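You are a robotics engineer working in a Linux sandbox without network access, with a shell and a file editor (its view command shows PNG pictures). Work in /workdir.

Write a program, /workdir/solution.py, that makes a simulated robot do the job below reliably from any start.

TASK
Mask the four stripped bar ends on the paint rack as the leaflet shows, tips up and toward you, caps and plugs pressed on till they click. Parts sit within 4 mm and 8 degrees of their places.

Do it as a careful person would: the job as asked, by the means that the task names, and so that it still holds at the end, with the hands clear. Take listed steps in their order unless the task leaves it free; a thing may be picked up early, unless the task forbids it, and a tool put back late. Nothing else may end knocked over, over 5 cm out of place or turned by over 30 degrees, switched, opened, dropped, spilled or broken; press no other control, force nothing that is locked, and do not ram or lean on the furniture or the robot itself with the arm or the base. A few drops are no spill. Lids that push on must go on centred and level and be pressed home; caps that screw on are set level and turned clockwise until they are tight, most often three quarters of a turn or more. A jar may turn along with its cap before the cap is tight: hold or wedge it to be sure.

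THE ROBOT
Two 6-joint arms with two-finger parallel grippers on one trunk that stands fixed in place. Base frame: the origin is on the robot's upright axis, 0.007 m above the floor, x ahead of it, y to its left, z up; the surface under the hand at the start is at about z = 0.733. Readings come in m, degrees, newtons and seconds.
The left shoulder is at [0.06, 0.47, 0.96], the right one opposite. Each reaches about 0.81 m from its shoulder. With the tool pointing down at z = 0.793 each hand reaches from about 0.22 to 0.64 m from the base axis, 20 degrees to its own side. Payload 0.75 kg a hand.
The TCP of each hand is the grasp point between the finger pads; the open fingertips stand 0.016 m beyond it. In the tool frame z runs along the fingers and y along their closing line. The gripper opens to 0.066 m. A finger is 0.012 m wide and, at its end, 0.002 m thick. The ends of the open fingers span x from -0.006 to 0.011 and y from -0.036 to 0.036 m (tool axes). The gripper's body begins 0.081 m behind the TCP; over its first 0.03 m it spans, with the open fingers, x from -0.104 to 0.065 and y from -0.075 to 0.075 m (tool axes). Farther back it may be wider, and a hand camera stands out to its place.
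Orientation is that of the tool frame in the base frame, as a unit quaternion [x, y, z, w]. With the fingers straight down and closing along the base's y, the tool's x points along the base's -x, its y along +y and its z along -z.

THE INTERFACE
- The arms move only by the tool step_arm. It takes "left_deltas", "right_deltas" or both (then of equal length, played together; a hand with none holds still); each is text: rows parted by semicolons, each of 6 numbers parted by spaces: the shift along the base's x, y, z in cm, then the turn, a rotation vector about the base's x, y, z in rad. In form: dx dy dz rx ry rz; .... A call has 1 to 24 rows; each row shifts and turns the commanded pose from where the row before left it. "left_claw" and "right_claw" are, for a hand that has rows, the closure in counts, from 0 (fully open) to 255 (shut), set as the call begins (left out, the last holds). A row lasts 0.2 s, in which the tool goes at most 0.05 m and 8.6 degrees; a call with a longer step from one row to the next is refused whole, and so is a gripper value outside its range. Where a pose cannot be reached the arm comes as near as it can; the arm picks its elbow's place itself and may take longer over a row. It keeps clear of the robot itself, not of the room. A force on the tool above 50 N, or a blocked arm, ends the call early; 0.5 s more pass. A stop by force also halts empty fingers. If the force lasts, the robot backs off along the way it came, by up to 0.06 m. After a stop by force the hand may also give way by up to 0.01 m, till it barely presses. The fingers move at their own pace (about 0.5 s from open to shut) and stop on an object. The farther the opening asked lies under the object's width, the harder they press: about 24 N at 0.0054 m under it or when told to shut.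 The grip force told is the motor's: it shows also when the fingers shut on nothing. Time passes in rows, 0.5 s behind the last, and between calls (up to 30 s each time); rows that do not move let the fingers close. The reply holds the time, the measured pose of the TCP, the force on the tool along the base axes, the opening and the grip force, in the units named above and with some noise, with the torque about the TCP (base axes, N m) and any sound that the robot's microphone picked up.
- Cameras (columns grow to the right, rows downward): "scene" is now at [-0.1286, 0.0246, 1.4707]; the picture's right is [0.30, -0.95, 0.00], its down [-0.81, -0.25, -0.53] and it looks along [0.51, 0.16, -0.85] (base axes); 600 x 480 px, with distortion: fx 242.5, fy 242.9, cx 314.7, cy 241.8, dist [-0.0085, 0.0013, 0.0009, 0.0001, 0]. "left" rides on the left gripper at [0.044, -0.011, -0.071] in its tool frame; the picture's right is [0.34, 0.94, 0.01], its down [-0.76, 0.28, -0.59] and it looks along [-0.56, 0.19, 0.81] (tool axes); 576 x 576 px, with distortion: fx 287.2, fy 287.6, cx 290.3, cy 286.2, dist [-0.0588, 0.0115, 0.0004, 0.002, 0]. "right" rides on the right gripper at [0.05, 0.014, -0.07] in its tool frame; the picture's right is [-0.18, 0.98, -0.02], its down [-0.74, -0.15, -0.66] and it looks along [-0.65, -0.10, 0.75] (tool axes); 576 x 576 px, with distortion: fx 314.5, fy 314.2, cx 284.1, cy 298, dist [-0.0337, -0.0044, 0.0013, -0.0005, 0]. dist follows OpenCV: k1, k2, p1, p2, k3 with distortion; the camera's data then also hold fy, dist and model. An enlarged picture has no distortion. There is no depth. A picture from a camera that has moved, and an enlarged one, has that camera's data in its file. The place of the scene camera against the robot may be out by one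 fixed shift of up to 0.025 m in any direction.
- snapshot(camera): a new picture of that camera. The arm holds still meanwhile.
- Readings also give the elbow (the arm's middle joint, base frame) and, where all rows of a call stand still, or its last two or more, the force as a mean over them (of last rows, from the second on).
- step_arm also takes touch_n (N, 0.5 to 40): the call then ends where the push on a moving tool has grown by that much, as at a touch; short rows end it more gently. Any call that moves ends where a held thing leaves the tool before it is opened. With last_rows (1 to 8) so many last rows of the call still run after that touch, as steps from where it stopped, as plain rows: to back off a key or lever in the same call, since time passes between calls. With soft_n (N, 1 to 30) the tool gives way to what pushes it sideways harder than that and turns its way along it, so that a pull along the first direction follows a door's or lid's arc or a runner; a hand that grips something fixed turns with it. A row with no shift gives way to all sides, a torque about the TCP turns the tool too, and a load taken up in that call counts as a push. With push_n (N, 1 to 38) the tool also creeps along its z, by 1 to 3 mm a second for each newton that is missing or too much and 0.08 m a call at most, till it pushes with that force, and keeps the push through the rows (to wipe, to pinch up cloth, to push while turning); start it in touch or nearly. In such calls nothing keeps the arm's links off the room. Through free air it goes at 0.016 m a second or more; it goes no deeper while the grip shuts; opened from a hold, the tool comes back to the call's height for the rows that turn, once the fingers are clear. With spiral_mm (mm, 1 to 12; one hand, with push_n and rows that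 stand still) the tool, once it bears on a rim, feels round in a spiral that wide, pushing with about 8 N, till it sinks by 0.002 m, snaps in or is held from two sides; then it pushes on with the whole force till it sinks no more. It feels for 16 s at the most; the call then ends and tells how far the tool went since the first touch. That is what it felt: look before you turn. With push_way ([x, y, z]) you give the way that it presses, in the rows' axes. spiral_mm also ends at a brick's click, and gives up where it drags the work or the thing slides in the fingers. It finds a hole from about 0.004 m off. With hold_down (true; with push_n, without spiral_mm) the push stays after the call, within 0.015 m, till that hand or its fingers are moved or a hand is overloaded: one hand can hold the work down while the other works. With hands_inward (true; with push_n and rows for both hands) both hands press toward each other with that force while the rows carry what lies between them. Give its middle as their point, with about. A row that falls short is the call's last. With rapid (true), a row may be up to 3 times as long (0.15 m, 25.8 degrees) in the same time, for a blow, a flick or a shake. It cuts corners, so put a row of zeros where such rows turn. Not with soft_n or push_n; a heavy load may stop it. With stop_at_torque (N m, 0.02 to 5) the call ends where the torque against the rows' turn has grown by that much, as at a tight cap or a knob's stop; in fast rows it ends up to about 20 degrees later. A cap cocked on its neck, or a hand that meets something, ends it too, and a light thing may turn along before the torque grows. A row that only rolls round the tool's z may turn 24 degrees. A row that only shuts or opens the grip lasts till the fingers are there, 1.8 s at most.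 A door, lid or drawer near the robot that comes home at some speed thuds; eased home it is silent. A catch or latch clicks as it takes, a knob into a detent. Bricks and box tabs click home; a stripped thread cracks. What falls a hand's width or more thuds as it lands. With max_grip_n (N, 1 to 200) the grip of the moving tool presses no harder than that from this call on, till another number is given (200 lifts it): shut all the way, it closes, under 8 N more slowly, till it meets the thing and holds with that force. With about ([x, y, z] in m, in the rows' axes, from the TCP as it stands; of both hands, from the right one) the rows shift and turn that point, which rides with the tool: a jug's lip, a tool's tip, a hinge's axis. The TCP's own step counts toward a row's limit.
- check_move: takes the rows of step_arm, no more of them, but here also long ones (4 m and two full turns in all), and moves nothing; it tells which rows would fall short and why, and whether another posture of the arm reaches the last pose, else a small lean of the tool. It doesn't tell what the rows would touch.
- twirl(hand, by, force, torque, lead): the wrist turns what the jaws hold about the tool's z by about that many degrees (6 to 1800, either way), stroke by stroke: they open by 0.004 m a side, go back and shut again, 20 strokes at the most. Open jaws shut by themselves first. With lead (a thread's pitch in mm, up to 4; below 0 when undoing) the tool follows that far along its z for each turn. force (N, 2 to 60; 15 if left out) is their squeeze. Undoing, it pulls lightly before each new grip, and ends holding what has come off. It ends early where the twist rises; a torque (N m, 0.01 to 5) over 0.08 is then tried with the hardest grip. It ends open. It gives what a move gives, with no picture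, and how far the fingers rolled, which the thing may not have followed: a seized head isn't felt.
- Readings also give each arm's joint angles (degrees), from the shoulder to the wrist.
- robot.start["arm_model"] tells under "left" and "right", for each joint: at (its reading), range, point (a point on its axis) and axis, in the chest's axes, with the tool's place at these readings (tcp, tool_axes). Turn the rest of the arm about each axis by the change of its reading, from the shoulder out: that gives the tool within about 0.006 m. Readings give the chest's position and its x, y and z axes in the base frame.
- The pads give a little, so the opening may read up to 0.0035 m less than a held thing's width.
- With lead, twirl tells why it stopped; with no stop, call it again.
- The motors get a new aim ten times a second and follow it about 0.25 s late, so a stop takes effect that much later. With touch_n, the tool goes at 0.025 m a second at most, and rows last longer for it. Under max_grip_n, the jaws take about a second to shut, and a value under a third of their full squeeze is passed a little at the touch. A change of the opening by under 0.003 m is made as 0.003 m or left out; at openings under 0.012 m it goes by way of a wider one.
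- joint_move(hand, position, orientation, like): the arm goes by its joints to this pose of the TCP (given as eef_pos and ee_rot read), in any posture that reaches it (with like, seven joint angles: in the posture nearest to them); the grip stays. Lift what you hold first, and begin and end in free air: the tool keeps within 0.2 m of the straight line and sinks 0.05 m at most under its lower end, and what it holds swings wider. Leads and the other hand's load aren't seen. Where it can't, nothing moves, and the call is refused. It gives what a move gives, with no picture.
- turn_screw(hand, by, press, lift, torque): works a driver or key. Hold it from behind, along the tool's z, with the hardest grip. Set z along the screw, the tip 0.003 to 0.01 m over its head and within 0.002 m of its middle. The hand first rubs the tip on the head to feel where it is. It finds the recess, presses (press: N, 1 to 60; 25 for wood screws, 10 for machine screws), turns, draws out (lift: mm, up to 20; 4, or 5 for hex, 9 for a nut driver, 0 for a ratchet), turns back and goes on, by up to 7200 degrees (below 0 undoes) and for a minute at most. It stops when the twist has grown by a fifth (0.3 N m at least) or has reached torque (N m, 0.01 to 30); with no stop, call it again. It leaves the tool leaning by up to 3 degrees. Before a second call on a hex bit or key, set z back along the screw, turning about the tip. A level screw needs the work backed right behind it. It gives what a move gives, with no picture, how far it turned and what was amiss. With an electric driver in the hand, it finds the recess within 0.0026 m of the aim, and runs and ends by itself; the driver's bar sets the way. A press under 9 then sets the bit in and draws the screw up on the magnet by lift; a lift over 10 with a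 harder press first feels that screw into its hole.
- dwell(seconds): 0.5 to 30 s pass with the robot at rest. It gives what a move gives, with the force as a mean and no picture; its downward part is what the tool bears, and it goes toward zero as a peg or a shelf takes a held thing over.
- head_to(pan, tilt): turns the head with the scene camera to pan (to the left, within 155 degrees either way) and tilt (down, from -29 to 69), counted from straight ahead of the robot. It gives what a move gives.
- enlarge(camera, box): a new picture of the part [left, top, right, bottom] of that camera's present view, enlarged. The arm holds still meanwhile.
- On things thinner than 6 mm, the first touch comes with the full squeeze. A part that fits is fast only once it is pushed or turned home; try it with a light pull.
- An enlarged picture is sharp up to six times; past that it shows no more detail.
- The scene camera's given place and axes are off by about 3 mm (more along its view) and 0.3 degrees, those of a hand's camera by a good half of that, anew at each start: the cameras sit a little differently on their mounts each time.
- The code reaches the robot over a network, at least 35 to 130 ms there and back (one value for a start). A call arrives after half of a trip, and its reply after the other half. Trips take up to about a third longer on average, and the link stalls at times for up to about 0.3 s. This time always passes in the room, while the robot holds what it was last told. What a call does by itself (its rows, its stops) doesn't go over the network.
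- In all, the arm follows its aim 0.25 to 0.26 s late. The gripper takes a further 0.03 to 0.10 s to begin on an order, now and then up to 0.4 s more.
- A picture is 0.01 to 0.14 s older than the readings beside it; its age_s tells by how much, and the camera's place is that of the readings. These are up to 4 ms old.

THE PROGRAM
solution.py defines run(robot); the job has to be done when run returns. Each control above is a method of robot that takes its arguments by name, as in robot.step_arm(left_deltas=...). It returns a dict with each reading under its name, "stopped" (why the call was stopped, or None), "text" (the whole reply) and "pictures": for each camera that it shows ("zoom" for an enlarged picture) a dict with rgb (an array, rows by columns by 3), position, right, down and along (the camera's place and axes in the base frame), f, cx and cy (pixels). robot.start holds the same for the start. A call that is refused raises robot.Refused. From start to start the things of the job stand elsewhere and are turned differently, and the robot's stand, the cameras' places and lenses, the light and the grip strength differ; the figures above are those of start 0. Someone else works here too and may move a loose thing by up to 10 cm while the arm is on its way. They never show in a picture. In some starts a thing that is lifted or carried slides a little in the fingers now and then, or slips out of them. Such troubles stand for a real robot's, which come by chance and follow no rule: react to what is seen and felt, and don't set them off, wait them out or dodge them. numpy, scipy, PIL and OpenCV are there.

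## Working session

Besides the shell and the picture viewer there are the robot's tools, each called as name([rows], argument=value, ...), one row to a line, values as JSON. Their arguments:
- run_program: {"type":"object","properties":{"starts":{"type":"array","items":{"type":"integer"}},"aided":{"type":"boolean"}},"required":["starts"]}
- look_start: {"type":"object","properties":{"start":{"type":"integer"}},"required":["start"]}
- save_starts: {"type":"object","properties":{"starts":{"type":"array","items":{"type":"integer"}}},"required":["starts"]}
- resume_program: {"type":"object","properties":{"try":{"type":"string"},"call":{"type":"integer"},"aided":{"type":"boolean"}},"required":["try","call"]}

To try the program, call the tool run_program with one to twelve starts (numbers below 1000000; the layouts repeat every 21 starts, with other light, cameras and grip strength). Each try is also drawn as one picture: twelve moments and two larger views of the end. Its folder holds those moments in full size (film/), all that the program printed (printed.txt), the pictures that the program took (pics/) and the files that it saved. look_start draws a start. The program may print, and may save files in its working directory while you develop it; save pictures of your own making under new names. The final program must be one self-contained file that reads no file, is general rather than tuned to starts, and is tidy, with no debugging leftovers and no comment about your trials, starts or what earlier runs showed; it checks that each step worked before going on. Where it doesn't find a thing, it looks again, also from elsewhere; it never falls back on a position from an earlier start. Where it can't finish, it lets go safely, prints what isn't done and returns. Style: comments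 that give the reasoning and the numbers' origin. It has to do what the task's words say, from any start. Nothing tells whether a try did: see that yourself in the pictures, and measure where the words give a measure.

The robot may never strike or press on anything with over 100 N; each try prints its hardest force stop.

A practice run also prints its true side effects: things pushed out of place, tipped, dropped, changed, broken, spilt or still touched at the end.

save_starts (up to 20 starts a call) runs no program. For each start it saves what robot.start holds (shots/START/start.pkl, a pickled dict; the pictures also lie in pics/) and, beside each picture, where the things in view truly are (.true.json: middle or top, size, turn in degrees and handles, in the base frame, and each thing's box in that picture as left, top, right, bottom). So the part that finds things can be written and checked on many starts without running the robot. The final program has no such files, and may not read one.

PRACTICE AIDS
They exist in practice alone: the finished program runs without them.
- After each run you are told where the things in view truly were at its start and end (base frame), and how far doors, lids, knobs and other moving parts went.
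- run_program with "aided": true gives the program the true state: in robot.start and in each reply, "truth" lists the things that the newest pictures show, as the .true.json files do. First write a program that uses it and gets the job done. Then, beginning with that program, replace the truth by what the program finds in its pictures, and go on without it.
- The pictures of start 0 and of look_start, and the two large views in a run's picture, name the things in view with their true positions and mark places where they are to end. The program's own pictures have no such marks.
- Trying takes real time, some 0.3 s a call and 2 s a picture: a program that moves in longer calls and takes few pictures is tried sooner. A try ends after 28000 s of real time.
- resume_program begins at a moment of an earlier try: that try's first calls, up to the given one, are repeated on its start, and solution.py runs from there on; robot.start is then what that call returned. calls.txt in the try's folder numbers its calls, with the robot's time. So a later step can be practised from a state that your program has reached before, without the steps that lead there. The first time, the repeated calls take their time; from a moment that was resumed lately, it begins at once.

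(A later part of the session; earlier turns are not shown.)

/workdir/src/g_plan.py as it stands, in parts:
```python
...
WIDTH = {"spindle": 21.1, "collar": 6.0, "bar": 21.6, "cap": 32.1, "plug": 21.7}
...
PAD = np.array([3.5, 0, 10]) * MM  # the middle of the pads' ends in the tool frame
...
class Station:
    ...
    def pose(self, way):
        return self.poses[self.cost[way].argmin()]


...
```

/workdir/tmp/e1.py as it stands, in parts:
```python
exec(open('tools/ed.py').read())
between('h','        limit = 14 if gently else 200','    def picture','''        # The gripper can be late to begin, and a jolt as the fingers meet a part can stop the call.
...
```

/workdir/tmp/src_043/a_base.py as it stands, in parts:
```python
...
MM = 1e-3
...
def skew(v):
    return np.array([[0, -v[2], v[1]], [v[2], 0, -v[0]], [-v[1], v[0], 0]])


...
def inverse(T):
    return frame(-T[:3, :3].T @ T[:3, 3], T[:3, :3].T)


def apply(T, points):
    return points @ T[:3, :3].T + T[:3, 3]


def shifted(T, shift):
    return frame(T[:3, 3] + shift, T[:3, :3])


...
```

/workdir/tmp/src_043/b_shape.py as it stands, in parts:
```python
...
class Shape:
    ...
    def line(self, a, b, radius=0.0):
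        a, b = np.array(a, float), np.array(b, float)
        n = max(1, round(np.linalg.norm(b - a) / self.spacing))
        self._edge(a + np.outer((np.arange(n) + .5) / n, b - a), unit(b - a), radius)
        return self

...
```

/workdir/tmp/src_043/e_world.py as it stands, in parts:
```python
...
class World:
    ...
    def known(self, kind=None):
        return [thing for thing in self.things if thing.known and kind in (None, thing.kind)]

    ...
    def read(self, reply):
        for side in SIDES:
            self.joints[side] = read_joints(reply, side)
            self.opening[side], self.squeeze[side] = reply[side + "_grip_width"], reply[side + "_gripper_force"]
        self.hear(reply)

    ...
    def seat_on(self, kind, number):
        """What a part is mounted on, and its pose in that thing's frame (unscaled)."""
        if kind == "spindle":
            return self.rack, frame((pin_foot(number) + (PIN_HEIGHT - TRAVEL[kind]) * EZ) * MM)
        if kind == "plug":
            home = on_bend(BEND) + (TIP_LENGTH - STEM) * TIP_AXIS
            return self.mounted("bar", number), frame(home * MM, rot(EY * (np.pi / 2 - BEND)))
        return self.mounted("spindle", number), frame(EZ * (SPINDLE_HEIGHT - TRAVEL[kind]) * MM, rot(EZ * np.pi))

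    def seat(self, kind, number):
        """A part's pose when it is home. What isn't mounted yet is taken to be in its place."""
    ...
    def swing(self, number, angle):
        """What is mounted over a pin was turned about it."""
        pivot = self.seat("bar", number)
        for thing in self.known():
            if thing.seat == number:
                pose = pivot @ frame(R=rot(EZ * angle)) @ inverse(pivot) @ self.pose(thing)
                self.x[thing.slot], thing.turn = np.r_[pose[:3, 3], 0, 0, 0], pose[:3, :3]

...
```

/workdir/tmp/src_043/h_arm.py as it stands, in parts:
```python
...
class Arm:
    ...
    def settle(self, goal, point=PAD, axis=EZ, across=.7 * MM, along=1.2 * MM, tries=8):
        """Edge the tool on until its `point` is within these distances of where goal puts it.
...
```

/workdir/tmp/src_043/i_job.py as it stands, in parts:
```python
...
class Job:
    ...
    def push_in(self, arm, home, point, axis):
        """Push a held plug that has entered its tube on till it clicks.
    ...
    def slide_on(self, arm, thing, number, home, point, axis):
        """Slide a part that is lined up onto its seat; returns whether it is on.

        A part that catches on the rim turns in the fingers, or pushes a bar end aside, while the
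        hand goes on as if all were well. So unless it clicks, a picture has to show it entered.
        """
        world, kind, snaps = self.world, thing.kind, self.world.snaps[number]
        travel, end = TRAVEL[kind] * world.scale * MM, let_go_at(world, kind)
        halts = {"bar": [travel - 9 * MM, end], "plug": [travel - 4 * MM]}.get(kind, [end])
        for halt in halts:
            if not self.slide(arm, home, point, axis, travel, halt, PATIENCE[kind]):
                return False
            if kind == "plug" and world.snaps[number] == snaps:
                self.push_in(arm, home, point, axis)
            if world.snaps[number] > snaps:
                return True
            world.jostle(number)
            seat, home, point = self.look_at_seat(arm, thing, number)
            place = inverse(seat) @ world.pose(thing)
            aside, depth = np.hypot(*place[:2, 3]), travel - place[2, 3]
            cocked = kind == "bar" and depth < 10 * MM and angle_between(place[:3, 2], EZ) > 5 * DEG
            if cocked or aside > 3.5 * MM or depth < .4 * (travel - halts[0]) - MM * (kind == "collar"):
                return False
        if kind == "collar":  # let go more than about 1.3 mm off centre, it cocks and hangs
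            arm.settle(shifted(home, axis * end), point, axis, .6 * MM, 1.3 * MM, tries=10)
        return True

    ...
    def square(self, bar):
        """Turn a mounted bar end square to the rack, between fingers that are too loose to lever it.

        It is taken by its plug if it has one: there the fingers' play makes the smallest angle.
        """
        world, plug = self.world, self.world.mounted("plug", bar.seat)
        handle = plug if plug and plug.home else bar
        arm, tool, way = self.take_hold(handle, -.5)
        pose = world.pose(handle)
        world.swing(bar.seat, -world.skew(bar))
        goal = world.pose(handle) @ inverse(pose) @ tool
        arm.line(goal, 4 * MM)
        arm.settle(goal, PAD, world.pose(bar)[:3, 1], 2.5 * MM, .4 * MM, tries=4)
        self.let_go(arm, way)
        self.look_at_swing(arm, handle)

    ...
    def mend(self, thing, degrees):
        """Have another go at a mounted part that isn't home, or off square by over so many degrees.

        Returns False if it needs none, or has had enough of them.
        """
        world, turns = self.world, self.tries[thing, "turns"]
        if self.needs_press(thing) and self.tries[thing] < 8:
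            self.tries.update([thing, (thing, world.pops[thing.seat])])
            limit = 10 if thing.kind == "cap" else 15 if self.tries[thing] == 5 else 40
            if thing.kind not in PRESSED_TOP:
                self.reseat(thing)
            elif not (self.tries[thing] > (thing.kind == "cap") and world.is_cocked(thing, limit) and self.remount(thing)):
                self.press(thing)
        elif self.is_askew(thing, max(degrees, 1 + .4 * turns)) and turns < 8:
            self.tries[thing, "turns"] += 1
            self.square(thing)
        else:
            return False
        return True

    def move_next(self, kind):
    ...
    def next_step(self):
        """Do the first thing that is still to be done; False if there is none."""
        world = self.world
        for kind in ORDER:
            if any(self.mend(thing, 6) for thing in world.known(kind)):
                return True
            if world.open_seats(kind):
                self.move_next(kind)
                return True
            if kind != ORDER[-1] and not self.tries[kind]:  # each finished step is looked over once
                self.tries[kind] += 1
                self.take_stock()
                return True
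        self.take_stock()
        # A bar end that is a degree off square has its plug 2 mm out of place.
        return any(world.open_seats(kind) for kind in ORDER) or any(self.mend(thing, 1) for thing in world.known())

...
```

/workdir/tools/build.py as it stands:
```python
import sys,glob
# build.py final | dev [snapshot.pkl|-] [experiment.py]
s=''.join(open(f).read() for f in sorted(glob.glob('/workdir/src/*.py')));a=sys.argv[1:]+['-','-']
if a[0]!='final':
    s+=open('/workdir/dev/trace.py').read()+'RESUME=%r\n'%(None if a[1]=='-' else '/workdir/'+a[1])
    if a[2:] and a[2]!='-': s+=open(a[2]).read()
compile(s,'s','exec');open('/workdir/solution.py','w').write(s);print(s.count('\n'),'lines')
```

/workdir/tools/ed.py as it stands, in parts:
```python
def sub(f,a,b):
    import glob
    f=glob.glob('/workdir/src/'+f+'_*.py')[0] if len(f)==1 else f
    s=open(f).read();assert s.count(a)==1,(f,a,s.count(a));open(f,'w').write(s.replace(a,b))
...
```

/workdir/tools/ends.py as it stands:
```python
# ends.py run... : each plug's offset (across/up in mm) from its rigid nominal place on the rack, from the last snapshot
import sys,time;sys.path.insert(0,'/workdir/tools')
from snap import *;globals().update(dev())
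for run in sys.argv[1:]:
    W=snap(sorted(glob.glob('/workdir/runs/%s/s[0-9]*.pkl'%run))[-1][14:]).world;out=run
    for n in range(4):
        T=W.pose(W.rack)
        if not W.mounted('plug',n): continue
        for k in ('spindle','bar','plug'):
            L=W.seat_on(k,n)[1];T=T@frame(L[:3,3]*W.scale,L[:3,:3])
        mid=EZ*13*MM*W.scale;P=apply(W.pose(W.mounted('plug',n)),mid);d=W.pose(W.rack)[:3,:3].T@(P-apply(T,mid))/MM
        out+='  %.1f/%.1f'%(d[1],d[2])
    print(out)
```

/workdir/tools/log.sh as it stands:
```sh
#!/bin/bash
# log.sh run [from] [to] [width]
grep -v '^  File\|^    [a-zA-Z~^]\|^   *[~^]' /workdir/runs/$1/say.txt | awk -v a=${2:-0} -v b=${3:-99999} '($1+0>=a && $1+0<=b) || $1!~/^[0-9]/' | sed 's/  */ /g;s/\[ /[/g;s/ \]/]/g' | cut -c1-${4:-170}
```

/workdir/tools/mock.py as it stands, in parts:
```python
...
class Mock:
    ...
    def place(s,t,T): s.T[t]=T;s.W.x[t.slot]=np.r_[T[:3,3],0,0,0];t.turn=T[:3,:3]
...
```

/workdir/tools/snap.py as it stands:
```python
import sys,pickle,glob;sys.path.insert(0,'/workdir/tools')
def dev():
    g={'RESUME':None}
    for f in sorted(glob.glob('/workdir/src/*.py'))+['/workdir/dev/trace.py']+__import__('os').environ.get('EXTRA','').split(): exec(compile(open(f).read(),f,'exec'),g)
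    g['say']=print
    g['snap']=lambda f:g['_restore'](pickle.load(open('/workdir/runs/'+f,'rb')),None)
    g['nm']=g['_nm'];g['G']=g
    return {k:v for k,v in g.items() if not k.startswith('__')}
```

```bash
cd /workdir && export OMP_NUM_THREADS=1 && cat > tmp/e.py <<'EOF'
exec(open('tools/ed.py').read())
sub('i','''            if kind == "plug" and world.snaps[number] == snaps:
                self.push_in(arm, home, point, axis)
            if world.snaps[number] > snaps:
                return True
''','''            if kind == "plug":
                self.push_in(arm, home, point, axis)
            # A click with the hand far from home comes from a cap that was prised up and has dropped back.
            if world.snaps[number] > snaps and (apply(arm.tool, point) - apply(home, point)) @ axis < travel / 2:
                return True
''')
sub('i','''        pose = world.pose(handle)
        world.swing(bar.seat, -world.skew(bar))
        goal = world.pose(handle) @ inverse(pose) @ tool
        arm.line(goal, 4 * MM)
        arm.settle(goal, PAD, world.pose(bar)[:3, 1], 2.5 * MM, .4 * MM, tries=4)
''','''        pose, angle = world.pose(handle), -world.skew(bar)
        world.swing(bar.seat, angle)
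        ahead = world.pose(bar)[:3, 1] * np.sign(angle)
        play = max(arm.opening - WIDTH[handle.kind] * world.scale * MM, 0) / 2
        goal = shifted(world.pose(handle) @ inverse(pose) @ tool, ahead * play)
        arm.line(goal, 4 * MM)
        arm.settle(goal, PAD, ahead, 2.5 * MM, .4 * MM, tries=4)
''')
sub('i','max(degrees, 1 + .4 * turns)','max(degrees, .5 + .25 * turns)')
sub('i','''        # A bar end that is a degree off square has its plug 2 mm out of place.
''','''        # Each stack leans in its play, which takes most of a plug's 4 mm. Half a degree off square is 1 mm more, across.
''')
sub('i','self.mend(thing, 1) for thing in world.known()','self.mend(thing, .5) for thing in world.known()')
EOF
python tmp/e.py && python tools/build.py dev - && timeout 400 python -u tools/mock.py 3 2>&1 | tail -3 | cut -c1-200; grep -n "def find_swung" -A22 src/f_search.py
```

```text
2896 lines
All four bar ends are masked.
mock 3 calls 624 101s mounted 20 snapped 8 skew [-0.4, -0.2, 0.2, 0.6] hits [('cap0', 402), ('cap2', 436), ('holder3', 495), ('holder3', 518), ('holder3', 540), ('holder3', 564)]
297:def find_swung(world, picture, thing, swing, floor=.45):
298-    """Look for a mounted bar end, or its plug, that may have swung by up to so many degrees."""
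299-    pivot, yaws = world.seat("bar", thing.seat), steps(-swing, swing, 2.5) * DEG
300-    poses = [pivot @ frame(R=rot(EZ * yaw)) @ inverse(pivot) @ world.pose(thing) for yaw in yaws]
301-    sighting = world.sight(picture, thing, poses, 4 * MM, floor=floor)
302-    if not sighting:
303-        return False
304-    world.swing(thing.seat, yaws[sighting.choice])
305-    world.jostle(thing.seat)
306-    found = bool(world.absorb(picture, {thing: sighting}))
307-    world.prepare(picture)
308-    return found
309-
310-
311-def find_flipped(world, picture, cap):
312-    """A cap has nearly the same outline either way up. From close by, its bore tells which way it is.
313-
314-    The bore's circle scores about 0.85 on the open face, and up to 0.45 on the closed one.
315-    """
316-    pose, flip = world.expected(picture, cap)[0], frame(EZ * CAP_HEIGHT * MM, rot(EX * np.pi))
317-    closed = pose[:3, 3] @ pose[:3, 2] < 0
318-    face = pose @ flip if closed else pose
319-    (_, pixels, normals), per_mm = picture.outline(CAP_BORE, face, cap), picture.f * MM / face[2, 3]
```

```bash
cd /workdir && ls runs/046_start461/s06*.pkl; sed -n '1p;627,629p' runs/046_start461/calls.txt | cut -c1-80; python tools/build.py dev runs/046_start461/s0628.pkl
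```

```text
runs/046_start461/s0628.pkl
runs/046_start461/s0663.pkl
runs/046_start461/s0687.pkl
1 4.0 s step_arm
627 1026.2 s enlarge
628 1026.4 s enlarge
629 1034.2 s step_arm
2896 lines
```

resume_program(try="046_start461", call=628)

```text
start 461: the program ran to its end; ended at 1469 s after 283 calls; force stops 0; side effects: none; picture: runs/047_start461/film.png
truly, at the start (base frame, m): wooden spindle middle [0.346, 0.127, 0.778], turned 83.0 degrees; masking collar middle [0.426, -0.087, 0.744], turned -20.0 degrees; stripped bar end middle [0.543, 0.102, 0.762], turned -160.0 degrees; wooden spindle middle [0.412, 0.222, 0.778], turned 25.0 degrees; masking collar middle [0.468, -0.055, 0.744], turned -64.0 degrees; stripped bar end middle [0.323, -0.025, 0.762], turned -88.0 degrees; wooden spindle middle [0.338, -0.194, 0.778], turned -33.0 degrees; masking collar middle [0.398, 0.084, 0.744], turned 107.0 degrees; stripped bar end middle [0.527, -0.25, 0.762], turned 161.0 degrees; wooden spindle middle [0.297, -0.341, 0.778], turned 167.0 degrees; masking collar middle [0.369, -0.329, 0.744], turned -153.0 degrees; stripped bar end middle [0.546, -0.338, 0.762], turned -173.0 degrees; masking cap middle [0.341, 0.222, 0.748], turned 127.0 degrees; masking plug middle [0.613, 0.198, 0.759], turned -28.0 degrees; masking cap middle [0.542, -0.03, 0.748], turned 129.0 degrees; masking plug middle [0.564, 0.197, 0.759], turned -125.0 degrees
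truly, at the end (base frame, m): stripped bar end middle [0.551, 0.024, 0.823], turned 179.0 degrees; stripped bar end middle [0.549, -0.109, 0.823], turned 179.0 degrees; stripped bar end middle [0.55, -0.043, 0.823], turned 180.0 degrees; stripped bar end middle [0.549, -0.176, 0.823], turned 180.0 degrees; masking cap middle [0.597, 0.024, 0.836], turned 102.0 degrees; masking plug middle [0.469, -0.108, 0.839], turned -4.0 degrees; masking cap middle [0.596, -0.043, 0.836], turned 115.0 degrees; masking plug middle [0.468, -0.176, 0.84], turned -93.0 degrees; masking cap middle [0.595, -0.177, 0.836], turned 169.0 degrees; masking plug middle [0.47, 0.026, 0.84], turned 125.0 degrees; masking cap middle [0.596, -0.11, 0.836], turned -120.0 degrees; masking plug middle [0.469, -0.042, 0.839], turned -108.0 degrees; middle drill bush middle [0.331, 0.458, 0.761], turned -91.0 degrees; small drill bush middle [0.33, 0.418, 0.761], turned -91.0 degrees; large drill bush middle [0.331, 0.497, 0.761], turned -91.0 degrees; jig spigot middle [0.33, 0.369, 0.769], turned -91.0 degrees
All four bar ends are masked.
```

```bash
cd /workdir && export OMP_NUM_THREADS=1; tools/log.sh 047_start461 645 690 150 | grep "slide\|!!\|bear_on\|inspect\|press" | head -12; grep " square" runs/047_start461/say.txt | awk '{printf "%s:%s ", $1, $4}'; echo; timeout 200 python -u tools/ends.py 047_start461
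```

```text
 676 1073.3 slide 10.3/1.9 7.7/2.3
 677 1074.6 slide 1.4/2.4
 682 1080.0 !! None ['heard: snap']
 683 1081.2 bear_on -3.0/2.1:8N -3.3/2.5:8N -3.6/3.0:16N -4.4/4.0:23N -5.5/5.1:30N -4.6/4.0:11N
 686 1084.6 inspect plug2 proud 0.4 home True owed 0 skew [-2.7]
827:bar2 846:bar3 866:bar0 888:bar1 
047_start461  -0.3/-3.3  0.8/-3.5  -0.7/-4.4  0.4/-3.9
```

```bash
cd /workdir && cat > tmp/x.py <<'EOF'
def experiment(J):
    J.move_next('plug')
    print(dict(J.world.snaps),dict(J.world.pops))
EOF
python tools/build.py dev runs/046_start461/s0628.pkl tmp/x.py
```

```text
2899 lines
```

resume_program(try="046_start461", call=628)

```text
start 461: the program ran to its end; ended at 1073 s after 29 calls; force stops 0; side effects: none; picture: runs/048_start461/film.png
truly, at the start (base frame, m): wooden spindle middle [0.346, 0.127, 0.778], turned 83.0 degrees; masking collar middle [0.426, -0.087, 0.744], turned -20.0 degrees; stripped bar end middle [0.543, 0.102, 0.762], turned -160.0 degrees; wooden spindle middle [0.412, 0.222, 0.778], turned 25.0 degrees; masking collar middle [0.468, -0.055, 0.744], turned -64.0 degrees; stripped bar end middle [0.323, -0.025, 0.762], turned -88.0 degrees; wooden spindle middle [0.338, -0.194, 0.778], turned -33.0 degrees; masking collar middle [0.398, 0.084, 0.744], turned 107.0 degrees; stripped bar end middle [0.527, -0.25, 0.762], turned 161.0 degrees; wooden spindle middle [0.297, -0.341, 0.778], turned 167.0 degrees; masking collar middle [0.369, -0.329, 0.744], turned -153.0 degrees; stripped bar end middle [0.546, -0.338, 0.762], turned -173.0 degrees; masking cap middle [0.341, 0.222, 0.748], turned 127.0 degrees; masking plug middle [0.613, 0.198, 0.759], turned -28.0 degrees; masking cap middle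 [0.542, -0.03, 0.748], turned 129.0 degrees; masking plug middle [0.564, 0.197, 0.759], turned -125.0 degrees
truly, at the end (base frame, m): wooden spindle middle [0.597, -0.11, 0.798], turned 50.0 degrees; masking collar middle [0.599, 0.024, 0.796], turned 47.0 degrees; stripped bar end middle [0.551, 0.027, 0.823], turned 177.0 degrees; wooden spindle middle [0.598, 0.024, 0.798], turned -21.0 degrees; stripped bar end middle [0.549, -0.109, 0.823], turned 178.0 degrees; wooden spindle middle [0.596, -0.177, 0.798], turned 19.0 degrees; masking collar middle [0.597, -0.11, 0.796], turned 93.0 degrees; stripped bar end middle [0.55, -0.044, 0.823], turned -179.0 degrees; wooden spindle middle [0.598, -0.043, 0.798], turned -77.0 degrees; masking collar middle [0.598, -0.043, 0.796], turned -88.0 degrees; stripped bar end middle [0.549, -0.175, 0.823], turned 177.0 degrees; masking cap middle [0.597, 0.024, 0.836], turned 96.0 degrees; masking plug middle [0.614, 0.198, 0.759], turned -28.0 degrees; masking cap middle [0.597, -0.043, 0.836], turned 116.0 degrees; masking plug middle [0.564, 0.197, 0.759], turned -125.0 degrees; masking cap middle [0.595, -0.177, 0.836], turned 168.0 degrees
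{None: 0, 2: 1, 1: 1, 0: 1, 3: 2} {None: 0, 2: 0, 1: 0, 0: 0, 3: 0}
```

```bash
cd /workdir && tools/log.sh 048_start461 640 720 150 | grep "slide\|!!\|bear_on\|inspect\|press\|settle\|MISHAP\|sight" | head -30
```

```text
 640 1052.5 sight plug1 q 0.69 #57/69 [0.4 0.2 -0.6] [0. -0.1 0.]
 640 1052.5 sight bar2 q 0.84 #5/10 [-0.2 -0. 0.3] [-0.5 0.2 -0.1]
 641 1054.8 settle 0 [0.6 0.8 -0.] [-0.1 0.1 0.] q [-61. 40. 79. 53. 47. 89.]
 642 1054.8 sight plug1 q 0.88 #34/69 [-1.1 -0.1 1.] [0.4 0.7 0.]
 642 1054.8 sight bar2 q 0.82 #5/10 [0.2 -0. 0.] [-0.2 -0. -0.]
 644 1057.8 settle 2 [-0.3 -0.8 -0.3] [0.1 0.1 -0.] q [-60. 41. 77. 52. 48. 90.]
 647 1061.8 slide 10.4/1.1 8.8/0.9 8.3/1.1
 648 1063.1 slide 1.6/1.6
 653 1068.4 !! None ['heard: snap']
 654 1069.7 bear_on -2.5/3.4:-6N -2.8/4.4:7N -3.8/4.5:18N -4.3/6.2:24N -5.2/5.9:28N -4.2/5.0:10N
 657 1073.1 sight plug1 q 0.89 #7/18 [1. -3.4 -1.] [1.5 0.2 -2.2]
 657 1073.1 sight plug1 q 0.89 #0/73 [-0.4 -0.1 0.2] [-0.1 0.5 -2.]
 657 1073.1 inspect plug1 proud -0.6 home True owed 0 skew [-2.9]
```

```bash
cd /workdir && python tools/build.py dev - && rm -rf tmp/src_049 && cp -r src tmp/src_049
```

```text
2896 lines
```

run_program(starts=[1000,1001,1002,1003,1004,1005,1006,1007,1008,1009,1010,1011])

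```text
start 1000: the program ran to its end; ended at 1255 s after 806 calls; force stops 0; side effects: none; picture: runs/049_start1000/film.png
truly, at the start (base frame, m): wooden spindle middle [0.46, 0.052, 0.777], turned 9.0 degrees; masking collar middle [0.521, -0.183, 0.745], turned 163.0 degrees; stripped bar end middle [0.551, 0.182, 0.762], turned -166.0 degrees; wooden spindle middle [0.585, 0.262, 0.777], turned -110.0 degrees; masking collar middle [0.482, -0.063, 0.745], turned 8.0 degrees; stripped bar end middle [0.562, 0.099, 0.762], turned 175.0 degrees; wooden spindle middle [0.412, -0.261, 0.777], turned -128.0 degrees; masking collar middle [0.425, -0.36, 0.745], turned -158.0 degrees; stripped bar end middle [0.58, -0.226, 0.762], turned -177.0 degrees; wooden spindle middle [0.358, -0.308, 0.777], turned -143.0 degrees; masking collar middle [0.531, -0.025, 0.745], turned 149.0 degrees; stripped bar end middle [0.326, -0.126, 0.762], turned -95.0 degrees; masking cap middle [0.444, 0.243, 0.749], turned 56.0 degrees; masking plug middle [0.654, -0.287, 0.759], turned 109.0 degrees; masking cap middle [0.355, 0.086, 0.749], turned -125.0 degrees; masking plug middle [0.608, -0.292, 0.759], turned -98.0 degrees
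truly, at the end (base frame, m): wooden spindle middle [0.616, -0.089, 0.795], turned -42.0 degrees; masking collar middle [0.618, -0.152, 0.794], turned -133.0 degrees; stripped bar end middle [0.571, -0.028, 0.818], turned -179.0 degrees; wooden spindle middle [0.614, 0.035, 0.795], turned 167.0 degrees; masking collar middle [0.613, 0.036, 0.794], turned 0.0 degrees; stripped bar end middle [0.569, 0.035, 0.818], turned -179.0 degrees; stripped bar end middle [0.573, -0.152, 0.818], turned -179.0 degrees; stripped bar end middle [0.572, -0.09, 0.818], turned -179.0 degrees; masking cap middle [0.613, 0.035, 0.831], turned -1.0 degrees; masking plug middle [0.498, -0.154, 0.834], turned 91.0 degrees; masking cap middle [0.615, -0.089, 0.831], turned -165.0 degrees; masking plug middle [0.497, -0.092, 0.834], turned 72.0 degrees; masking cap middle [0.614, -0.027, 0.831], turned 69.0 degrees; masking plug middle [0.495, -0.029, 0.834], turned 30.0 degrees; masking cap middle [0.617, -0.152, 0.831], turned -53.0 degrees; masking plug middle [0.494, 0.033, 0.834], turned 68.0 degrees
Setback: the right arm was stopped in row 6 (right hand): the held thing left the tool; the commanded pose is now the measured one
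All four bar ends are masked.

start 1001: the program ran to its end; ended at 1376 s after 890 calls; force stops 0; side effects: none; picture: runs/049_start1001/film.png
truly, at the start (base frame, m): wooden spindle middle [0.289, 0.323, 0.772], turned -142.0 degrees; masking collar middle [0.417, -0.128, 0.741], turned 62.0 degrees; stripped bar end middle [0.506, 0.365, 0.757], turned -169.0 degrees; wooden spindle middle [0.376, 0.201, 0.772], turned -48.0 degrees; masking collar middle [0.479, 0.113, 0.741], turned -99.0 degrees; stripped bar end middle [0.528, 0.287, 0.757], turned 175.0 degrees; wooden spindle middle [0.376, 0.323, 0.772], turned -159.0 degrees; masking collar middle [0.433, 0.192, 0.741], turned -146.0 degrees; stripped bar end middle [0.334, 0.05, 0.757], turned -81.0 degrees; wooden spindle middle [0.42, -0.244, 0.772], turned -25.0 degrees; masking collar middle [0.534, -0.017, 0.741], turned -25.0 degrees; stripped bar end middle [0.623, -0.146, 0.757], turned -176.0 degrees; masking cap middle [0.476, 0.216, 0.745], turned -153.0 degrees; masking plug middle [0.66, -0.083, 0.755], turned 31.0 degrees; masking cap middle [0.474, 0.065, 0.745], turned -101.0 degrees; masking plug middle [0.615, -0.088, 0.755], turned -104.0 degrees
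truly, at the end (base frame, m): stripped bar end middle [0.57, 0.067, 0.812], turned -167.0 degrees; wooden spindle middle [0.588, 0.195, 0.79], turned -57.0 degrees; masking collar middle [0.6, 0.135, 0.789], turned -69.0 degrees; stripped bar end middle [0.557, 0.127, 0.813], turned -168.0 degrees; wooden spindle middle [0.6, 0.135, 0.79], turned 146.0 degrees; masking collar middle [0.588, 0.195, 0.789], turned -166.0 degrees; stripped bar end middle [0.545, 0.188, 0.813], turned -170.0 degrees; masking collar middle [0.612, 0.076, 0.789], turned -18.0 degrees; stripped bar end middle [0.582, 0.007, 0.813], turned -167.0 degrees; masking cap middle [0.587, 0.195, 0.825], turned -134.0 degrees; masking plug middle [0.472, 0.175, 0.828], turned -89.0 degrees; masking cap middle [0.611, 0.076, 0.825], turned -56.0 degrees; masking plug middle [0.497, 0.051, 0.826], turned -116.0 degrees; masking cap middle [0.624, 0.016, 0.825], turned 170.0 degrees; masking plug middle [0.485, 0.112, 0.828], turned 110.0 degrees; masking cap middle [0.599, 0.135, 0.825], turned -105.0 degrees
Setback: a pose is out of the left arm's reach
All four bar ends are masked.

start 1002: the program ran to its end; ended at 1224 s after 785 calls; force stops 0; side effects: none; picture: runs/049_start1002/film.png
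truly, at the start (base frame, m): wooden spindle middle [0.342, 0.248, 0.773], turned 53.0 degrees; masking collar middle [0.408, 0.066, 0.743], turned -173.0 degrees; stripped bar end middle [0.489, 0.233, 0.759], turned 171.0 degrees; wooden spindle middle [0.389, 0.159, 0.773], turned -169.0 degrees; masking collar middle [0.274, 0.294, 0.743], turned -83.0 degrees; stripped bar end middle [0.492, 0.16, 0.759], turned -155.0 degrees; wooden spindle middle [0.467, -0.011, 0.773], turned 79.0 degrees; masking collar middle [0.303, -0.283, 0.743], turned -169.0 degrees; stripped bar end middle [0.557, -0.184, 0.759], turned -168.0 degrees; wooden spindle middle [0.627, -0.328, 0.773], turned 18.0 degrees; masking collar middle [0.459, -0.082, 0.743], turned 68.0 degrees; stripped bar end middle [0.567, -0.242, 0.759], turned -168.0 degrees; masking cap middle [0.371, 0.117, 0.747], turned 30.0 degrees; masking plug middle [0.325, -0.047, 0.757], turned 166.0 degrees; masking cap middle [0.309, 0.12, 0.747], turned 69.0 degrees; masking plug middle [0.335, -0.088, 0.757], turned 110.0 degrees
truly, at the end (base frame, m): wooden spindle middle [0.566, 0.031, 0.79], turned 31.0 degrees; masking collar middle [0.579, -0.083, 0.788], turned 160.0 degrees; stripped bar end middle [0.518, 0.082, 0.811], turned -170.0 degrees; wooden spindle middle [0.559, 0.089, 0.79], turned -128.0 degrees; masking collar middle [0.559, 0.089, 0.788], turned 154.0 degrees; stripped bar end middle [0.525, 0.026, 0.811], turned -173.0 degrees; wooden spindle middle [0.579, -0.083, 0.79], turned 92.0 degrees; stripped bar end middle [0.538, -0.088, 0.811], turned -174.0 degrees; masking collar middle [0.566, 0.031, 0.789], turned 63.0 degrees; stripped bar end middle [0.532, -0.031, 0.811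], turned -173.0 degrees; masking cap middle [0.558, 0.089, 0.823], turned 7.0 degrees; masking plug middle [0.449, 0.07, 0.825], turned 71.0 degrees; masking cap middle [0.579, -0.084, 0.823], turned 38.0 degrees; masking plug middle [0.462, -0.04, 0.825], turned -108.0 degrees; masking cap middle [0.572, -0.026, 0.823], turned 27.0 degrees; masking plug middle [0.455, 0.017, 0.825], turned -68.0 degrees
All four bar ends are masked.

start 1003: the program ran to its end; ended at 1299 s after 844 calls; force stops 0; side effects: none; picture: runs/049_start1003/film.png
truly, at the start (base frame, m): wooden spindle middle [0.399, 0.188, 0.78], turned -155.0 degrees; masking collar middle [0.334, 0.406, 0.75], turned -172.0 degrees; stripped bar end middle [0.469, 0.35, 0.766], turned -171.0 degrees; wooden spindle middle [0.463, 0.13, 0.78], turned -29.0 degrees; masking collar middle [0.369, 0.311, 0.75], turned 154.0 degrees; stripped bar end middle [0.508, 0.289, 0.766], turned -168.0 degrees; wooden spindle middle [0.386, -0.215, 0.78], turned -112.0 degrees; masking collar middle [0.378, 0.104, 0.75], turned 57.0 degrees; stripped bar end middle [0.3, 0.033, 0.766], turned -85.0 degrees; wooden spindle middle [0.593, -0.197, 0.78], turned 131.0 degrees; masking collar middle [0.415, -0.128, 0.75], turned -14.0 degrees; stripped bar end middle [0.557, -0.144, 0.766], turned 169.0 degrees; masking cap middle [0.264, 0.303, 0.753], turned 144.0 degrees; masking plug middle [0.586, -0.047, 0.763], turned -178.0 degrees; masking cap middle [0.242, 0.352, 0.753], turned 141.0 degrees; masking plug middle [0.542, -0.044, 0.763], turned -154.0 degrees
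truly, at the end (base frame, m): wooden spindle middle [0.552, 0.209, 0.798], turned -143.0 degrees; masking collar middle [0.552, 0.209, 0.796], turned 114.0 degrees; stripped bar end middle [0.509, 0.204, 0.82], turned -174.0 degrees; wooden spindle middle [0.558, 0.149, 0.798], turned -24.0 degrees; masking collar middle [0.565, 0.09, 0.796], turned 69.0 degrees; stripped bar end middle [0.516, 0.145, 0.819], turned -173.0 degrees; masking collar middle [0.558, 0.149, 0.797], turned 67.0 degrees; stripped bar end middle [0.523, 0.085, 0.82], turned -174.0 degrees; stripped bar end middle [0.53, 0.026, 0.82], turned -173.0 degrees; masking cap middle [0.557, 0.149, 0.832], turned -134.0 degrees; masking plug middle [0.437, 0.196, 0.835], turned 95.0 degrees; masking cap middle [0.571, 0.031, 0.832], turned -100.0 degrees; masking plug middle [0.458, 0.018, 0.834], turned 161.0 degrees; masking cap middle [0.564, 0.09, 0.832], turned -135.0 degrees; masking plug middle [0.451, 0.078, 0.834], turned -110.0 degrees; masking cap middle [0.551, 0.209, 0.832], turned 11.0 degrees
All four bar ends are masked.

start 1004: the program ran to its end; ended at 1342 s after 846 calls; force stops 0; side effects: none; picture: runs/049_start1004/film.png
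truly, at the start (base frame, m): wooden spindle middle [0.275, 0.259, 0.778], turned 8.0 degrees; masking collar middle [0.388, 0.069, 0.748], turned 15.0 degrees; stripped bar end middle [0.357, -0.008, 0.764], turned 105.0 degrees; wooden spindle middle [0.44, 0.033, 0.778], turned 178.0 degrees; masking collar middle [0.425, 0.173, 0.748], turned -114.0 degrees; stripped bar end middle [0.465, 0.313, 0.764], turned 18.0 degrees; wooden spindle middle [0.436, -0.124, 0.778], turned -108.0 degrees; masking collar middle [0.478, -0.178, 0.748], turned -95.0 degrees; stripped bar end middle [0.606, -0.087, 0.764], turned -152.0 degrees; wooden spindle middle [0.554, -0.225, 0.778], turned 71.0 degrees; masking collar middle [0.554, -0.054, 0.748], turned -166.0 degrees; stripped bar end middle [0.587, -0.146, 0.764], turned -160.0 degrees; masking cap middle [0.252, 0.355, 0.751], turned 137.0 degrees; masking plug middle [0.568, 0.293, 0.761], turned -165.0 degrees; masking cap middle [0.347, 0.266, 0.751], turned -41.0 degrees; masking plug middle [0.528, 0.273, 0.761], turned -175.0 degrees
truly, at the end (base frame, m): wooden spindle middle [0.573, 0.171, 0.796], turned 66.0 degrees; masking collar middle [0.586, 0.112, 0.795], turned 78.0 degrees; stripped bar end middle [0.544, 0.103, 0.819], turned -168.0 degrees; wooden spindle middle [0.586, 0.112, 0.796], turned -168.0 degrees; masking collar middle [0.573, 0.17, 0.795], turned -129.0 degrees; stripped bar end middle [0.531, 0.161, 0.819], turned -168.0 degrees; wooden spindle middle [0.599, 0.053, 0.796], turned -94.0 degrees; masking collar middle [0.612, -0.006, 0.795], turned -68.0 degrees; stripped bar end middle [0.57, -0.015, 0.819], turned -168.0 degrees; masking collar middle [0.599, 0.053, 0.795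], turned -179.0 degrees; stripped bar end middle [0.557, 0.043, 0.819], turned -167.0 degrees; masking cap middle [0.598, 0.053, 0.831], turned 10.0 degrees; masking plug middle [0.472, 0.087, 0.834], turned 62.0 degrees; masking cap middle [0.572, 0.17, 0.831], turned -95.0 degrees; masking plug middle [0.499, -0.03, 0.834], turned -137.0 degrees; masking cap middle [0.612, -0.006, 0.831], turned -110.0 degrees
Setback: the cap isn't where it was
All four bar ends are masked.

start 1005: the program ran to its end; ended at 1260 s after 811 calls; force stops 0; side effects: none; picture: runs/049_start1005/film.png
truly, at the start (base frame, m): wooden spindle middle [0.381, 0.113, 0.786], turned 167.0 degrees; masking collar middle [0.515, 0.112, 0.753], turned 177.0 degrees; stripped bar end middle [0.495, 0.318, 0.77], turned -154.0 degrees; wooden spindle middle [0.389, 0.171, 0.786], turned -164.0 degrees; masking collar middle [0.397, -0.029, 0.753], turned -156.0 degrees; stripped bar end middle [0.519, 0.21, 0.77], turned 174.0 degrees; wooden spindle middle [0.417, 0.064, 0.786], turned -96.0 degrees; masking collar middle [0.475, 0.16, 0.753], turned 19.0 degrees; stripped bar end middle [0.528, -0.129, 0.77], turned -177.0 degrees; wooden spindle middle [0.534, -0.078, 0.786], turned -82.0 degrees; masking collar middle [0.685, -0.25, 0.753], turned -71.0 degrees; stripped bar end middle [0.537, -0.205, 0.77], turned 177.0 degrees; masking cap middle [0.322, 0.26, 0.757], turned 142.0 degrees; masking plug middle [0.309, 0.152, 0.768], turned -148.0 degrees; masking cap middle [0.503, -0.006, 0.757], turned -102.0 degrees; masking plug middle [0.311, 0.104, 0.768], turned 130.0 degrees
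truly, at the end (base frame, m): wooden spindle middle [0.574, 0.022, 0.804], turned 98.0 degrees; masking collar middle [0.567, 0.086, 0.803], turned 154.0 degrees; stripped bar end middle [0.515, 0.144, 0.828], turned -175.0 degrees; wooden spindle middle [0.56, 0.149, 0.804], turned -154.0 degrees; masking collar middle [0.575, 0.023, 0.803], turned -109.0 degrees; stripped bar end middle [0.522, 0.081, 0.828], turned -174.0 degrees; wooden spindle middle [0.567, 0.086, 0.804], turned -85.0 degrees; masking collar middle [0.56, 0.149, 0.803], turned 9.0 degrees; stripped bar end middle [0.53, 0.017, 0.828], turned -174.0 degrees; stripped bar end middle [0.536, -0.046, 0.828], turned -174.0 degrees; masking cap middle [0.56, 0.149, 0.841], turned 90.0 degrees; masking plug middle [0.453, 0.008, 0.844], turned 95.0 degrees; masking cap middle [0.567, 0.086, 0.841], turned -104.0 degrees; masking plug middle [0.445, 0.073, 0.843], turned 16.0 degrees; masking cap middle [0.581, -0.041, 0.841], turned 12.0 degrees; masking plug middle [0.439, 0.136, 0.844], turned -74.0 degrees
All four bar ends are masked.

start 1006: the program ran to its end; ended at 1479 s after 873 calls; force stops 0; side effects: none; picture: runs/049_start1006/film.png
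truly, at the start (base frame, m): wooden spindle middle [0.269, 0.189, 0.774], turned 2.0 degrees; masking collar middle [0.298, 0.3, 0.743], turned -157.0 degrees; stripped bar end middle [0.471, 0.369, 0.759], turned -167.0 degrees; wooden spindle middle [0.348, 0.31, 0.774], turned -75.0 degrees; masking collar middle [0.251, 0.371, 0.743], turned 81.0 degrees; stripped bar end middle [0.477, 0.28, 0.759], turned 172.0 degrees; wooden spindle middle [0.379, -0.167, 0.774], turned -180.0 degrees; masking collar middle [0.465, 0.142, 0.743], turned -47.0 degrees; stripped bar end middle [0.546, -0.038, 0.759], turned -165.0 degrees; wooden spindle middle [0.478, 0.07, 0.774], turned 83.0 degrees; masking collar middle [0.448, 0.222, 0.743], turned -27.0 degrees; stripped bar end middle [0.546, -0.125, 0.759], turned -166.0 degrees; masking cap middle [0.315, 0.233, 0.746], turned 130.0 degrees; masking plug middle [0.286, 0.112, 0.757], turned 84.0 degrees; masking cap middle [0.411, 0.147, 0.746], turned 55.0 degrees; masking plug middle [0.286, 0.066, 0.757], turned 71.0 degrees
truly, at the end (base frame, m): wooden spindle middle [0.537, 0.163, 0.793], turned 25.0 degrees; masking collar middle [0.526, 0.225, 0.791], turned -148.0 degrees; stripped bar end middle [0.483, 0.217, 0.815], turned -170.0 degrees; wooden spindle middle [0.526, 0.225, 0.793], turned -72.0 degrees; masking collar middle [0.558, 0.041, 0.791], turned 86.0 degrees; stripped bar end middle [0.493, 0.156, 0.815], turned -171.0 degrees; wooden spindle middle [0.558, 0.041, 0.793], turned -171.0 degrees; masking collar middle [0.547, 0.103, 0.791], turned -52.0 degrees; stripped bar end middle [0.504, 0.094, 0.815], turned -170.0 degrees; wooden spindle middle [0.547, 0.102, 0.793], turned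 86.0 degrees; masking collar middle [0.537, 0.163, 0.791], turned -24.0 degrees; stripped bar end middle [0.514, 0.034, 0.815], turned -172.0 degrees; masking cap middle [0.536, 0.163, 0.828], turned 98.0 degrees; masking plug middle [0.43, 0.08, 0.83], turned -36.0 degrees; masking cap middle [0.525, 0.225, 0.828], turned 67.0 degrees; masking plug middle [0.409, 0.204, 0.83], turned -50.0 degrees
Setback: the left arm was stopped in row 7 (left hand): the held thing left the tool; the commanded pose is now the measured one
All four bar ends are masked.

start 1007: the program ran to its end; ended at 1329 s after 829 calls; force stops 0; side effects: none; picture: runs/049_start1007/film.png
truly, at the start (base frame, m): wooden spindle middle [0.346, 0.127, 0.778], turned 83.0 degrees; masking collar middle [0.426, -0.087, 0.744], turned -20.0 degrees; stripped bar end middle [0.543, 0.102, 0.762], turned -160.0 degrees; wooden spindle middle [0.412, 0.222, 0.778], turned 25.0 degrees; masking collar middle [0.468, -0.055, 0.744], turned -64.0 degrees; stripped bar end middle [0.323, -0.025, 0.762], turned -88.0 degrees; wooden spindle middle [0.338, -0.194, 0.778], turned -33.0 degrees; masking collar middle [0.398, 0.084, 0.744], turned 107.0 degrees; stripped bar end middle [0.527, -0.25, 0.762], turned 161.0 degrees; wooden spindle middle [0.297, -0.341, 0.778], turned 167.0 degrees; masking collar middle [0.369, -0.329, 0.744], turned -153.0 degrees; stripped bar end middle [0.546, -0.338, 0.762], turned -173.0 degrees; masking cap middle [0.341, 0.222, 0.748], turned 127.0 degrees; masking plug middle [0.613, 0.198, 0.759], turned -28.0 degrees; masking cap middle [0.542, -0.03, 0.748], turned 129.0 degrees; masking plug middle [0.564, 0.197, 0.759],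 turned -125.0 degrees
truly, at the end (base frame, m): wooden spindle middle [0.597, -0.11, 0.798], turned 46.0 degrees; masking collar middle [0.599, 0.024, 0.796], turned 34.0 degrees; stripped bar end middle [0.551, 0.025, 0.823], turned 179.0 degrees; wooden spindle middle [0.598, 0.024, 0.798], turned -19.0 degrees; masking collar middle [0.596, -0.177, 0.796], turned -72.0 degrees; stripped bar end middle [0.55, -0.043, 0.823], turned -180.0 degrees; wooden spindle middle [0.596, -0.177, 0.798], turned -19.0 degrees; masking collar middle [0.597, -0.11, 0.796], turned 76.0 degrees; stripped bar end middle [0.549, -0.108, 0.823], turned 179.0 degrees; stripped bar end middle [0.548, -0.176, 0.823], turned 180.0 degrees; masking cap middle [0.597, 0.024, 0.836], turned 104.0 degrees; masking plug middle [0.468, -0.175, 0.839], turned -173.0 degrees; masking cap middle [0.596, -0.11, 0.836], turned 129.0 degrees; masking plug middle [0.469, -0.106, 0.84], turned -85.0 degrees; masking cap middle [0.595, -0.176, 0.836], turned 132.0 degrees; masking plug middle [0.469, -0.042, 0.839], turned -65.0 degrees
Setback: the right arm was stopped in row 6 (right hand): the held thing left the tool; the commanded pose is now the measured one
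All four bar ends are masked.

start 1008: the program ran to its end; ended at 1154 s after 732 calls; force stops 0; side effects: none; picture: runs/049_start1008/film.png
truly, at the start (base frame, m): wooden spindle middle [0.477, 0.197, 0.77], turned -17.0 degrees; masking collar middle [0.247, 0.393, 0.738], turned 27.0 degrees; stripped bar end middle [0.471, 0.433, 0.755], turned -172.0 degrees; wooden spindle middle [0.535, 0.507, 0.77], turned -45.0 degrees; masking collar middle [0.309, -0.102, 0.738], turned -66.0 degrees; stripped bar end middle [0.479, 0.366, 0.755], turned -163.0 degrees; wooden spindle middle [0.462, 0.096, 0.77], turned 179.0 degrees; masking collar middle [0.421, 0.221, 0.738], turned 52.0 degrees; stripped bar end middle [0.318, 0.243, 0.755], turned -107.0 degrees; wooden spindle middle [0.34, -0.053, 0.77], turned -74.0 degrees; masking collar middle [0.396, -0.133, 0.738], turned -38.0 degrees; stripped bar end middle [0.52, -0.068, 0.755], turned 174.0 degrees; masking cap middle [0.273, 0.47, 0.741], turned 168.0 degrees; masking plug middle [0.576, 0.023, 0.752], turned -91.0 degrees; masking cap middle [0.289, -0.011, 0.741], turned 15.0 degrees; masking plug middle [0.53, 0.012, 0.752], turned 173.0 degrees
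truly, at the end (base frame, m): wooden spindle middle [0.546, 0.214, 0.789], turned -7.0 degrees; masking collar middle [0.537, 0.276, 0.787], turned 0.0 degrees; stripped bar end middle [0.492, 0.27, 0.812], turned -171.0 degrees; wooden spindle middle [0.537, 0.277, 0.789], turned -74.0 degrees; stripped bar end middle [0.511, 0.144, 0.812], turned -172.0 degrees; wooden spindle middle [0.555, 0.151, 0.789], turned -175.0 degrees; masking collar middle [0.546, 0.214, 0.787], turned 60.0 degrees; stripped bar end middle [0.501, 0.207, 0.812], turned -172.0 degrees; stripped bar end middle [0.52, 0.081, 0.812], turned -172.0 degrees; masking cap middle [0.536, 0.277, 0.825], turned 179.0 degrees; masking plug middle [0.416, 0.259, 0.828], turned 0.0 degrees; masking cap middle [0.554, 0.151, 0.825], turned 49.0 degrees; masking plug middle [0.443, 0.069, 0.826], turned 122.0 degrees; masking cap middle [0.564, 0.088, 0.825], turned -27.0 degrees; masking plug middle [0.435, 0.133, 0.828], turned -9.0 degrees; masking cap middle [0.545, 0.214, 0.825], turned -176.0 degrees
All four bar ends are masked.

start 1009: the program ran to its end; ended at 1219 s after 812 calls; force stops 0; side effects: none; picture: runs/049_start1009/film.png
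truly, at the start (base frame, m): wooden spindle middle [0.621, 0.413, 0.775], turned -107.0 degrees; masking collar middle [0.493, 0.056, 0.745], turned 154.0 degrees; stripped bar end middle [0.471, 0.345, 0.761], turned 175.0 degrees; wooden spindle middle [0.475, 0.199, 0.775], turned -11.0 degrees; masking collar middle [0.369, -0.152, 0.745], turned -90.0 degrees; stripped bar end middle [0.276, 0.138, 0.761], turned -95.0 degrees; wooden spindle middle [0.416, -0.243, 0.775], turned -38.0 degrees; masking collar middle [0.323, -0.2, 0.745], turned -65.0 degrees; stripped bar end middle [0.499, 0.275, 0.761], turned 17.0 degrees; wooden spindle middle [0.348, 0.136, 0.775], turned 141.0 degrees; masking collar middle [0.406, 0.092, 0.745], turned -89.0 degrees; stripped bar end middle [0.537, -0.049, 0.761], turned -8.0 degrees; masking cap middle [0.359, 0.265, 0.749], turned 95.0 degrees; masking plug middle [0.578, -0.117, 0.758], turned -131.0 degrees; masking cap middle [0.296, 0.358, 0.749], turned 90.0 degrees; masking plug middle [0.536, -0.127, 0.758], turned -36.0 degrees
truly, at the end (base frame, m): wooden spindle middle [0.563, 0.083, 0.792], turned -164.0 degrees; masking collar middle [0.557, 0.141, 0.791], turned 159.0 degrees; stripped bar end middle [0.516, 0.137, 0.813], turned -174.0 degrees; wooden spindle middle [0.558, 0.141, 0.792], turned -4.0 degrees; stripped bar end middle [0.521, 0.08, 0.813], turned -176.0 degrees; stripped bar end middle [0.511, 0.195, 0.813], turned -174.0 degrees; wooden spindle middle [0.552, 0.199, 0.792], turned 161.0 degrees; masking collar middle [0.553, 0.199, 0.791], turned -70.0 degrees; stripped bar end middle [0.526, 0.021, 0.813], turned -175.0 degrees; masking cap middle [0.567, 0.025, 0.825], turned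 46.0 degrees; masking plug middle [0.441, 0.188, 0.827], turned 127.0 degrees; masking cap middle [0.552, 0.2, 0.825], turned 4.0 degrees; masking plug middle [0.451, 0.075, 0.828], turned -71.0 degrees; masking cap middle [0.557, 0.141, 0.825], turned -48.0 degrees; masking plug middle [0.456, 0.015, 0.827], turned 115.0 degrees; masking cap middle [0.562, 0.083, 0.825], turned 27.0 degrees
All four bar ends are masked.

start 1010: the program ran to its end; ended at 1475 s after 942 calls; force stops 1, the hardest at 50 N; side effects: none; picture: runs/049_start1010/film.png
truly, at the start (base frame, m): wooden spindle middle [0.314, 0.245, 0.77], turned 38.0 degrees; masking collar middle [0.529, -0.008, 0.741], turned 127.0 degrees; stripped bar end middle [0.56, 0.305, 0.756], turned -171.0 degrees; wooden spindle middle [0.698, 0.3, 0.77], turned 176.0 degrees; masking collar middle [0.366, -0.164, 0.741], turned 105.0 degrees; stripped bar end middle [0.572, 0.209, 0.756], turned -179.0 degrees; wooden spindle middle [0.346, -0.265, 0.77], turned 69.0 degrees; masking collar middle [0.462, -0.262, 0.741], turned -163.0 degrees; stripped bar end middle [0.581, -0.146, 0.756], turned 169.0 degrees; wooden spindle middle [0.463, -0.197, 0.77], turned 145.0 degrees; masking collar middle [0.561, 0.148, 0.741], turned -79.0 degrees; stripped bar end middle [0.591, -0.223, 0.756], turned 176.0 degrees; masking cap middle [0.445, 0.06, 0.744], turned -155.0 degrees; masking plug middle [0.334, 0.097, 0.754], turned 4.0 degrees; masking cap middle [0.547, -0.066, 0.744], turned -37.0 degrees; masking plug middle [0.345, 0.056, 0.754], turned -92.0 degrees
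truly, at the end (base frame, m): wooden spindle middle [0.62, 0.076, 0.787], turned 89.0 degrees; masking collar middle [0.62, 0.076, 0.786], turned 151.0 degrees; stripped bar end middle [0.575, 0.131, 0.808], turned -176.0 degrees; wooden spindle middle [0.616, 0.134, 0.787], turned 159.0 degrees; masking collar middle [0.624, 0.019, 0.786], turned 108.0 degrees; stripped bar end middle [0.579, 0.074, 0.808], turned -177.0 degrees; wooden spindle middle [0.628, -0.039, 0.787], turned 20.0 degrees; masking collar middle [0.628, -0.039, 0.786], turned -111.0 degrees; stripped bar end middle [0.583, 0.015, 0.808], turned -176.0 degrees; wooden spindle middle [0.624, 0.019, 0.787], turned 146.0 degrees; masking collar middle [0.616, 0.134, 0.786], turned -103.0 degrees; stripped bar end middle [0.587, -0.042, 0.808], turned -176.0 degrees; masking cap middle [0.615, 0.134, 0.82], turned -154.0 degrees; masking plug middle [0.505, 0.126, 0.823], turned -105.0 degrees; masking cap middle [0.627, -0.039, 0.82], turned 25.0 degrees; masking plug middle [0.51, 0.071, 0.823], turned 135.0 degrees
Setback: a pose is out of the left arm's reach
All four bar ends are masked.

start 1011: the program ran to its end; ended at 1423 s after 946 calls; force stops 0; side effects: none; picture: runs/049_start1011/film.png
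truly, at the start (base frame, m): wooden spindle middle [0.352, 0.179, 0.784], turned -127.0 degrees; masking collar middle [0.419, -0.23, 0.754], turned 101.0 degrees; stripped bar end middle [0.593, 0.113, 0.769], turned 178.0 degrees; wooden spindle middle [0.496, -0.209, 0.784], turned 159.0 degrees; masking collar middle [0.495, -0.028, 0.754], turned -85.0 degrees; stripped bar end middle [0.584, 0.037, 0.769], turned 164.0 degrees; wooden spindle middle [0.449, -0.447, 0.784], turned 128.0 degrees; masking collar middle [0.361, -0.317, 0.754], turned -163.0 degrees; stripped bar end middle [0.508, -0.291, 0.769], turned -171.0 degrees; wooden spindle middle [0.405, -0.054, 0.784], turned 26.0 degrees; masking collar middle [0.393, 0.136, 0.754], turned 161.0 degrees; stripped bar end middle [0.491, -0.363, 0.769], turned 164.0 degrees; masking cap middle [0.418, 0.229, 0.757], turned 86.0 degrees; masking plug middle [0.345, -0.026, 0.767], turned -173.0 degrees; masking cap middle [0.524, 0.165, 0.757], turned 59.0 degrees; masking plug middle [0.339, -0.068, 0.767], turned 142.0 degrees
truly, at the end (base frame, m): wooden spindle middle [0.606, -0.034, 0.801], turned -113.0 degrees; stripped bar end middle [0.565, -0.028, 0.822], turned 172.0 degrees; wooden spindle middle [0.59, -0.148, 0.801], turned 174.0 degrees; masking collar middle [0.598, -0.091, 0.8], turned -59.0 degrees; stripped bar end middle [0.557, -0.084, 0.822], turned 171.0 degrees; stripped bar end middle [0.541, -0.2, 0.822], turned 172.0 degrees; wooden spindle middle [0.598, -0.091, 0.801], turned -18.0 degrees; masking collar middle [0.606, -0.034, 0.799], turned 151.0 degrees; stripped bar end middle [0.549, -0.142, 0.822], turned 172.0 degrees; masking cap middle [0.589, -0.148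, 0.834], turned 46.0 degrees; masking plug middle [0.496, -0.018, 0.837], turned -79.0 degrees; masking cap middle [0.605, -0.033, 0.834], turned -23.0 degrees; masking plug middle [0.48, -0.132, 0.837], turned -101.0 degrees; masking cap middle [0.581, -0.206, 0.834], turned 125.0 degrees; masking plug middle [0.488, -0.071, 0.835], turned -96.0 degrees; masking cap middle [0.597, -0.091, 0.834], turned -118.0 degrees
All four bar ends are masked.
```

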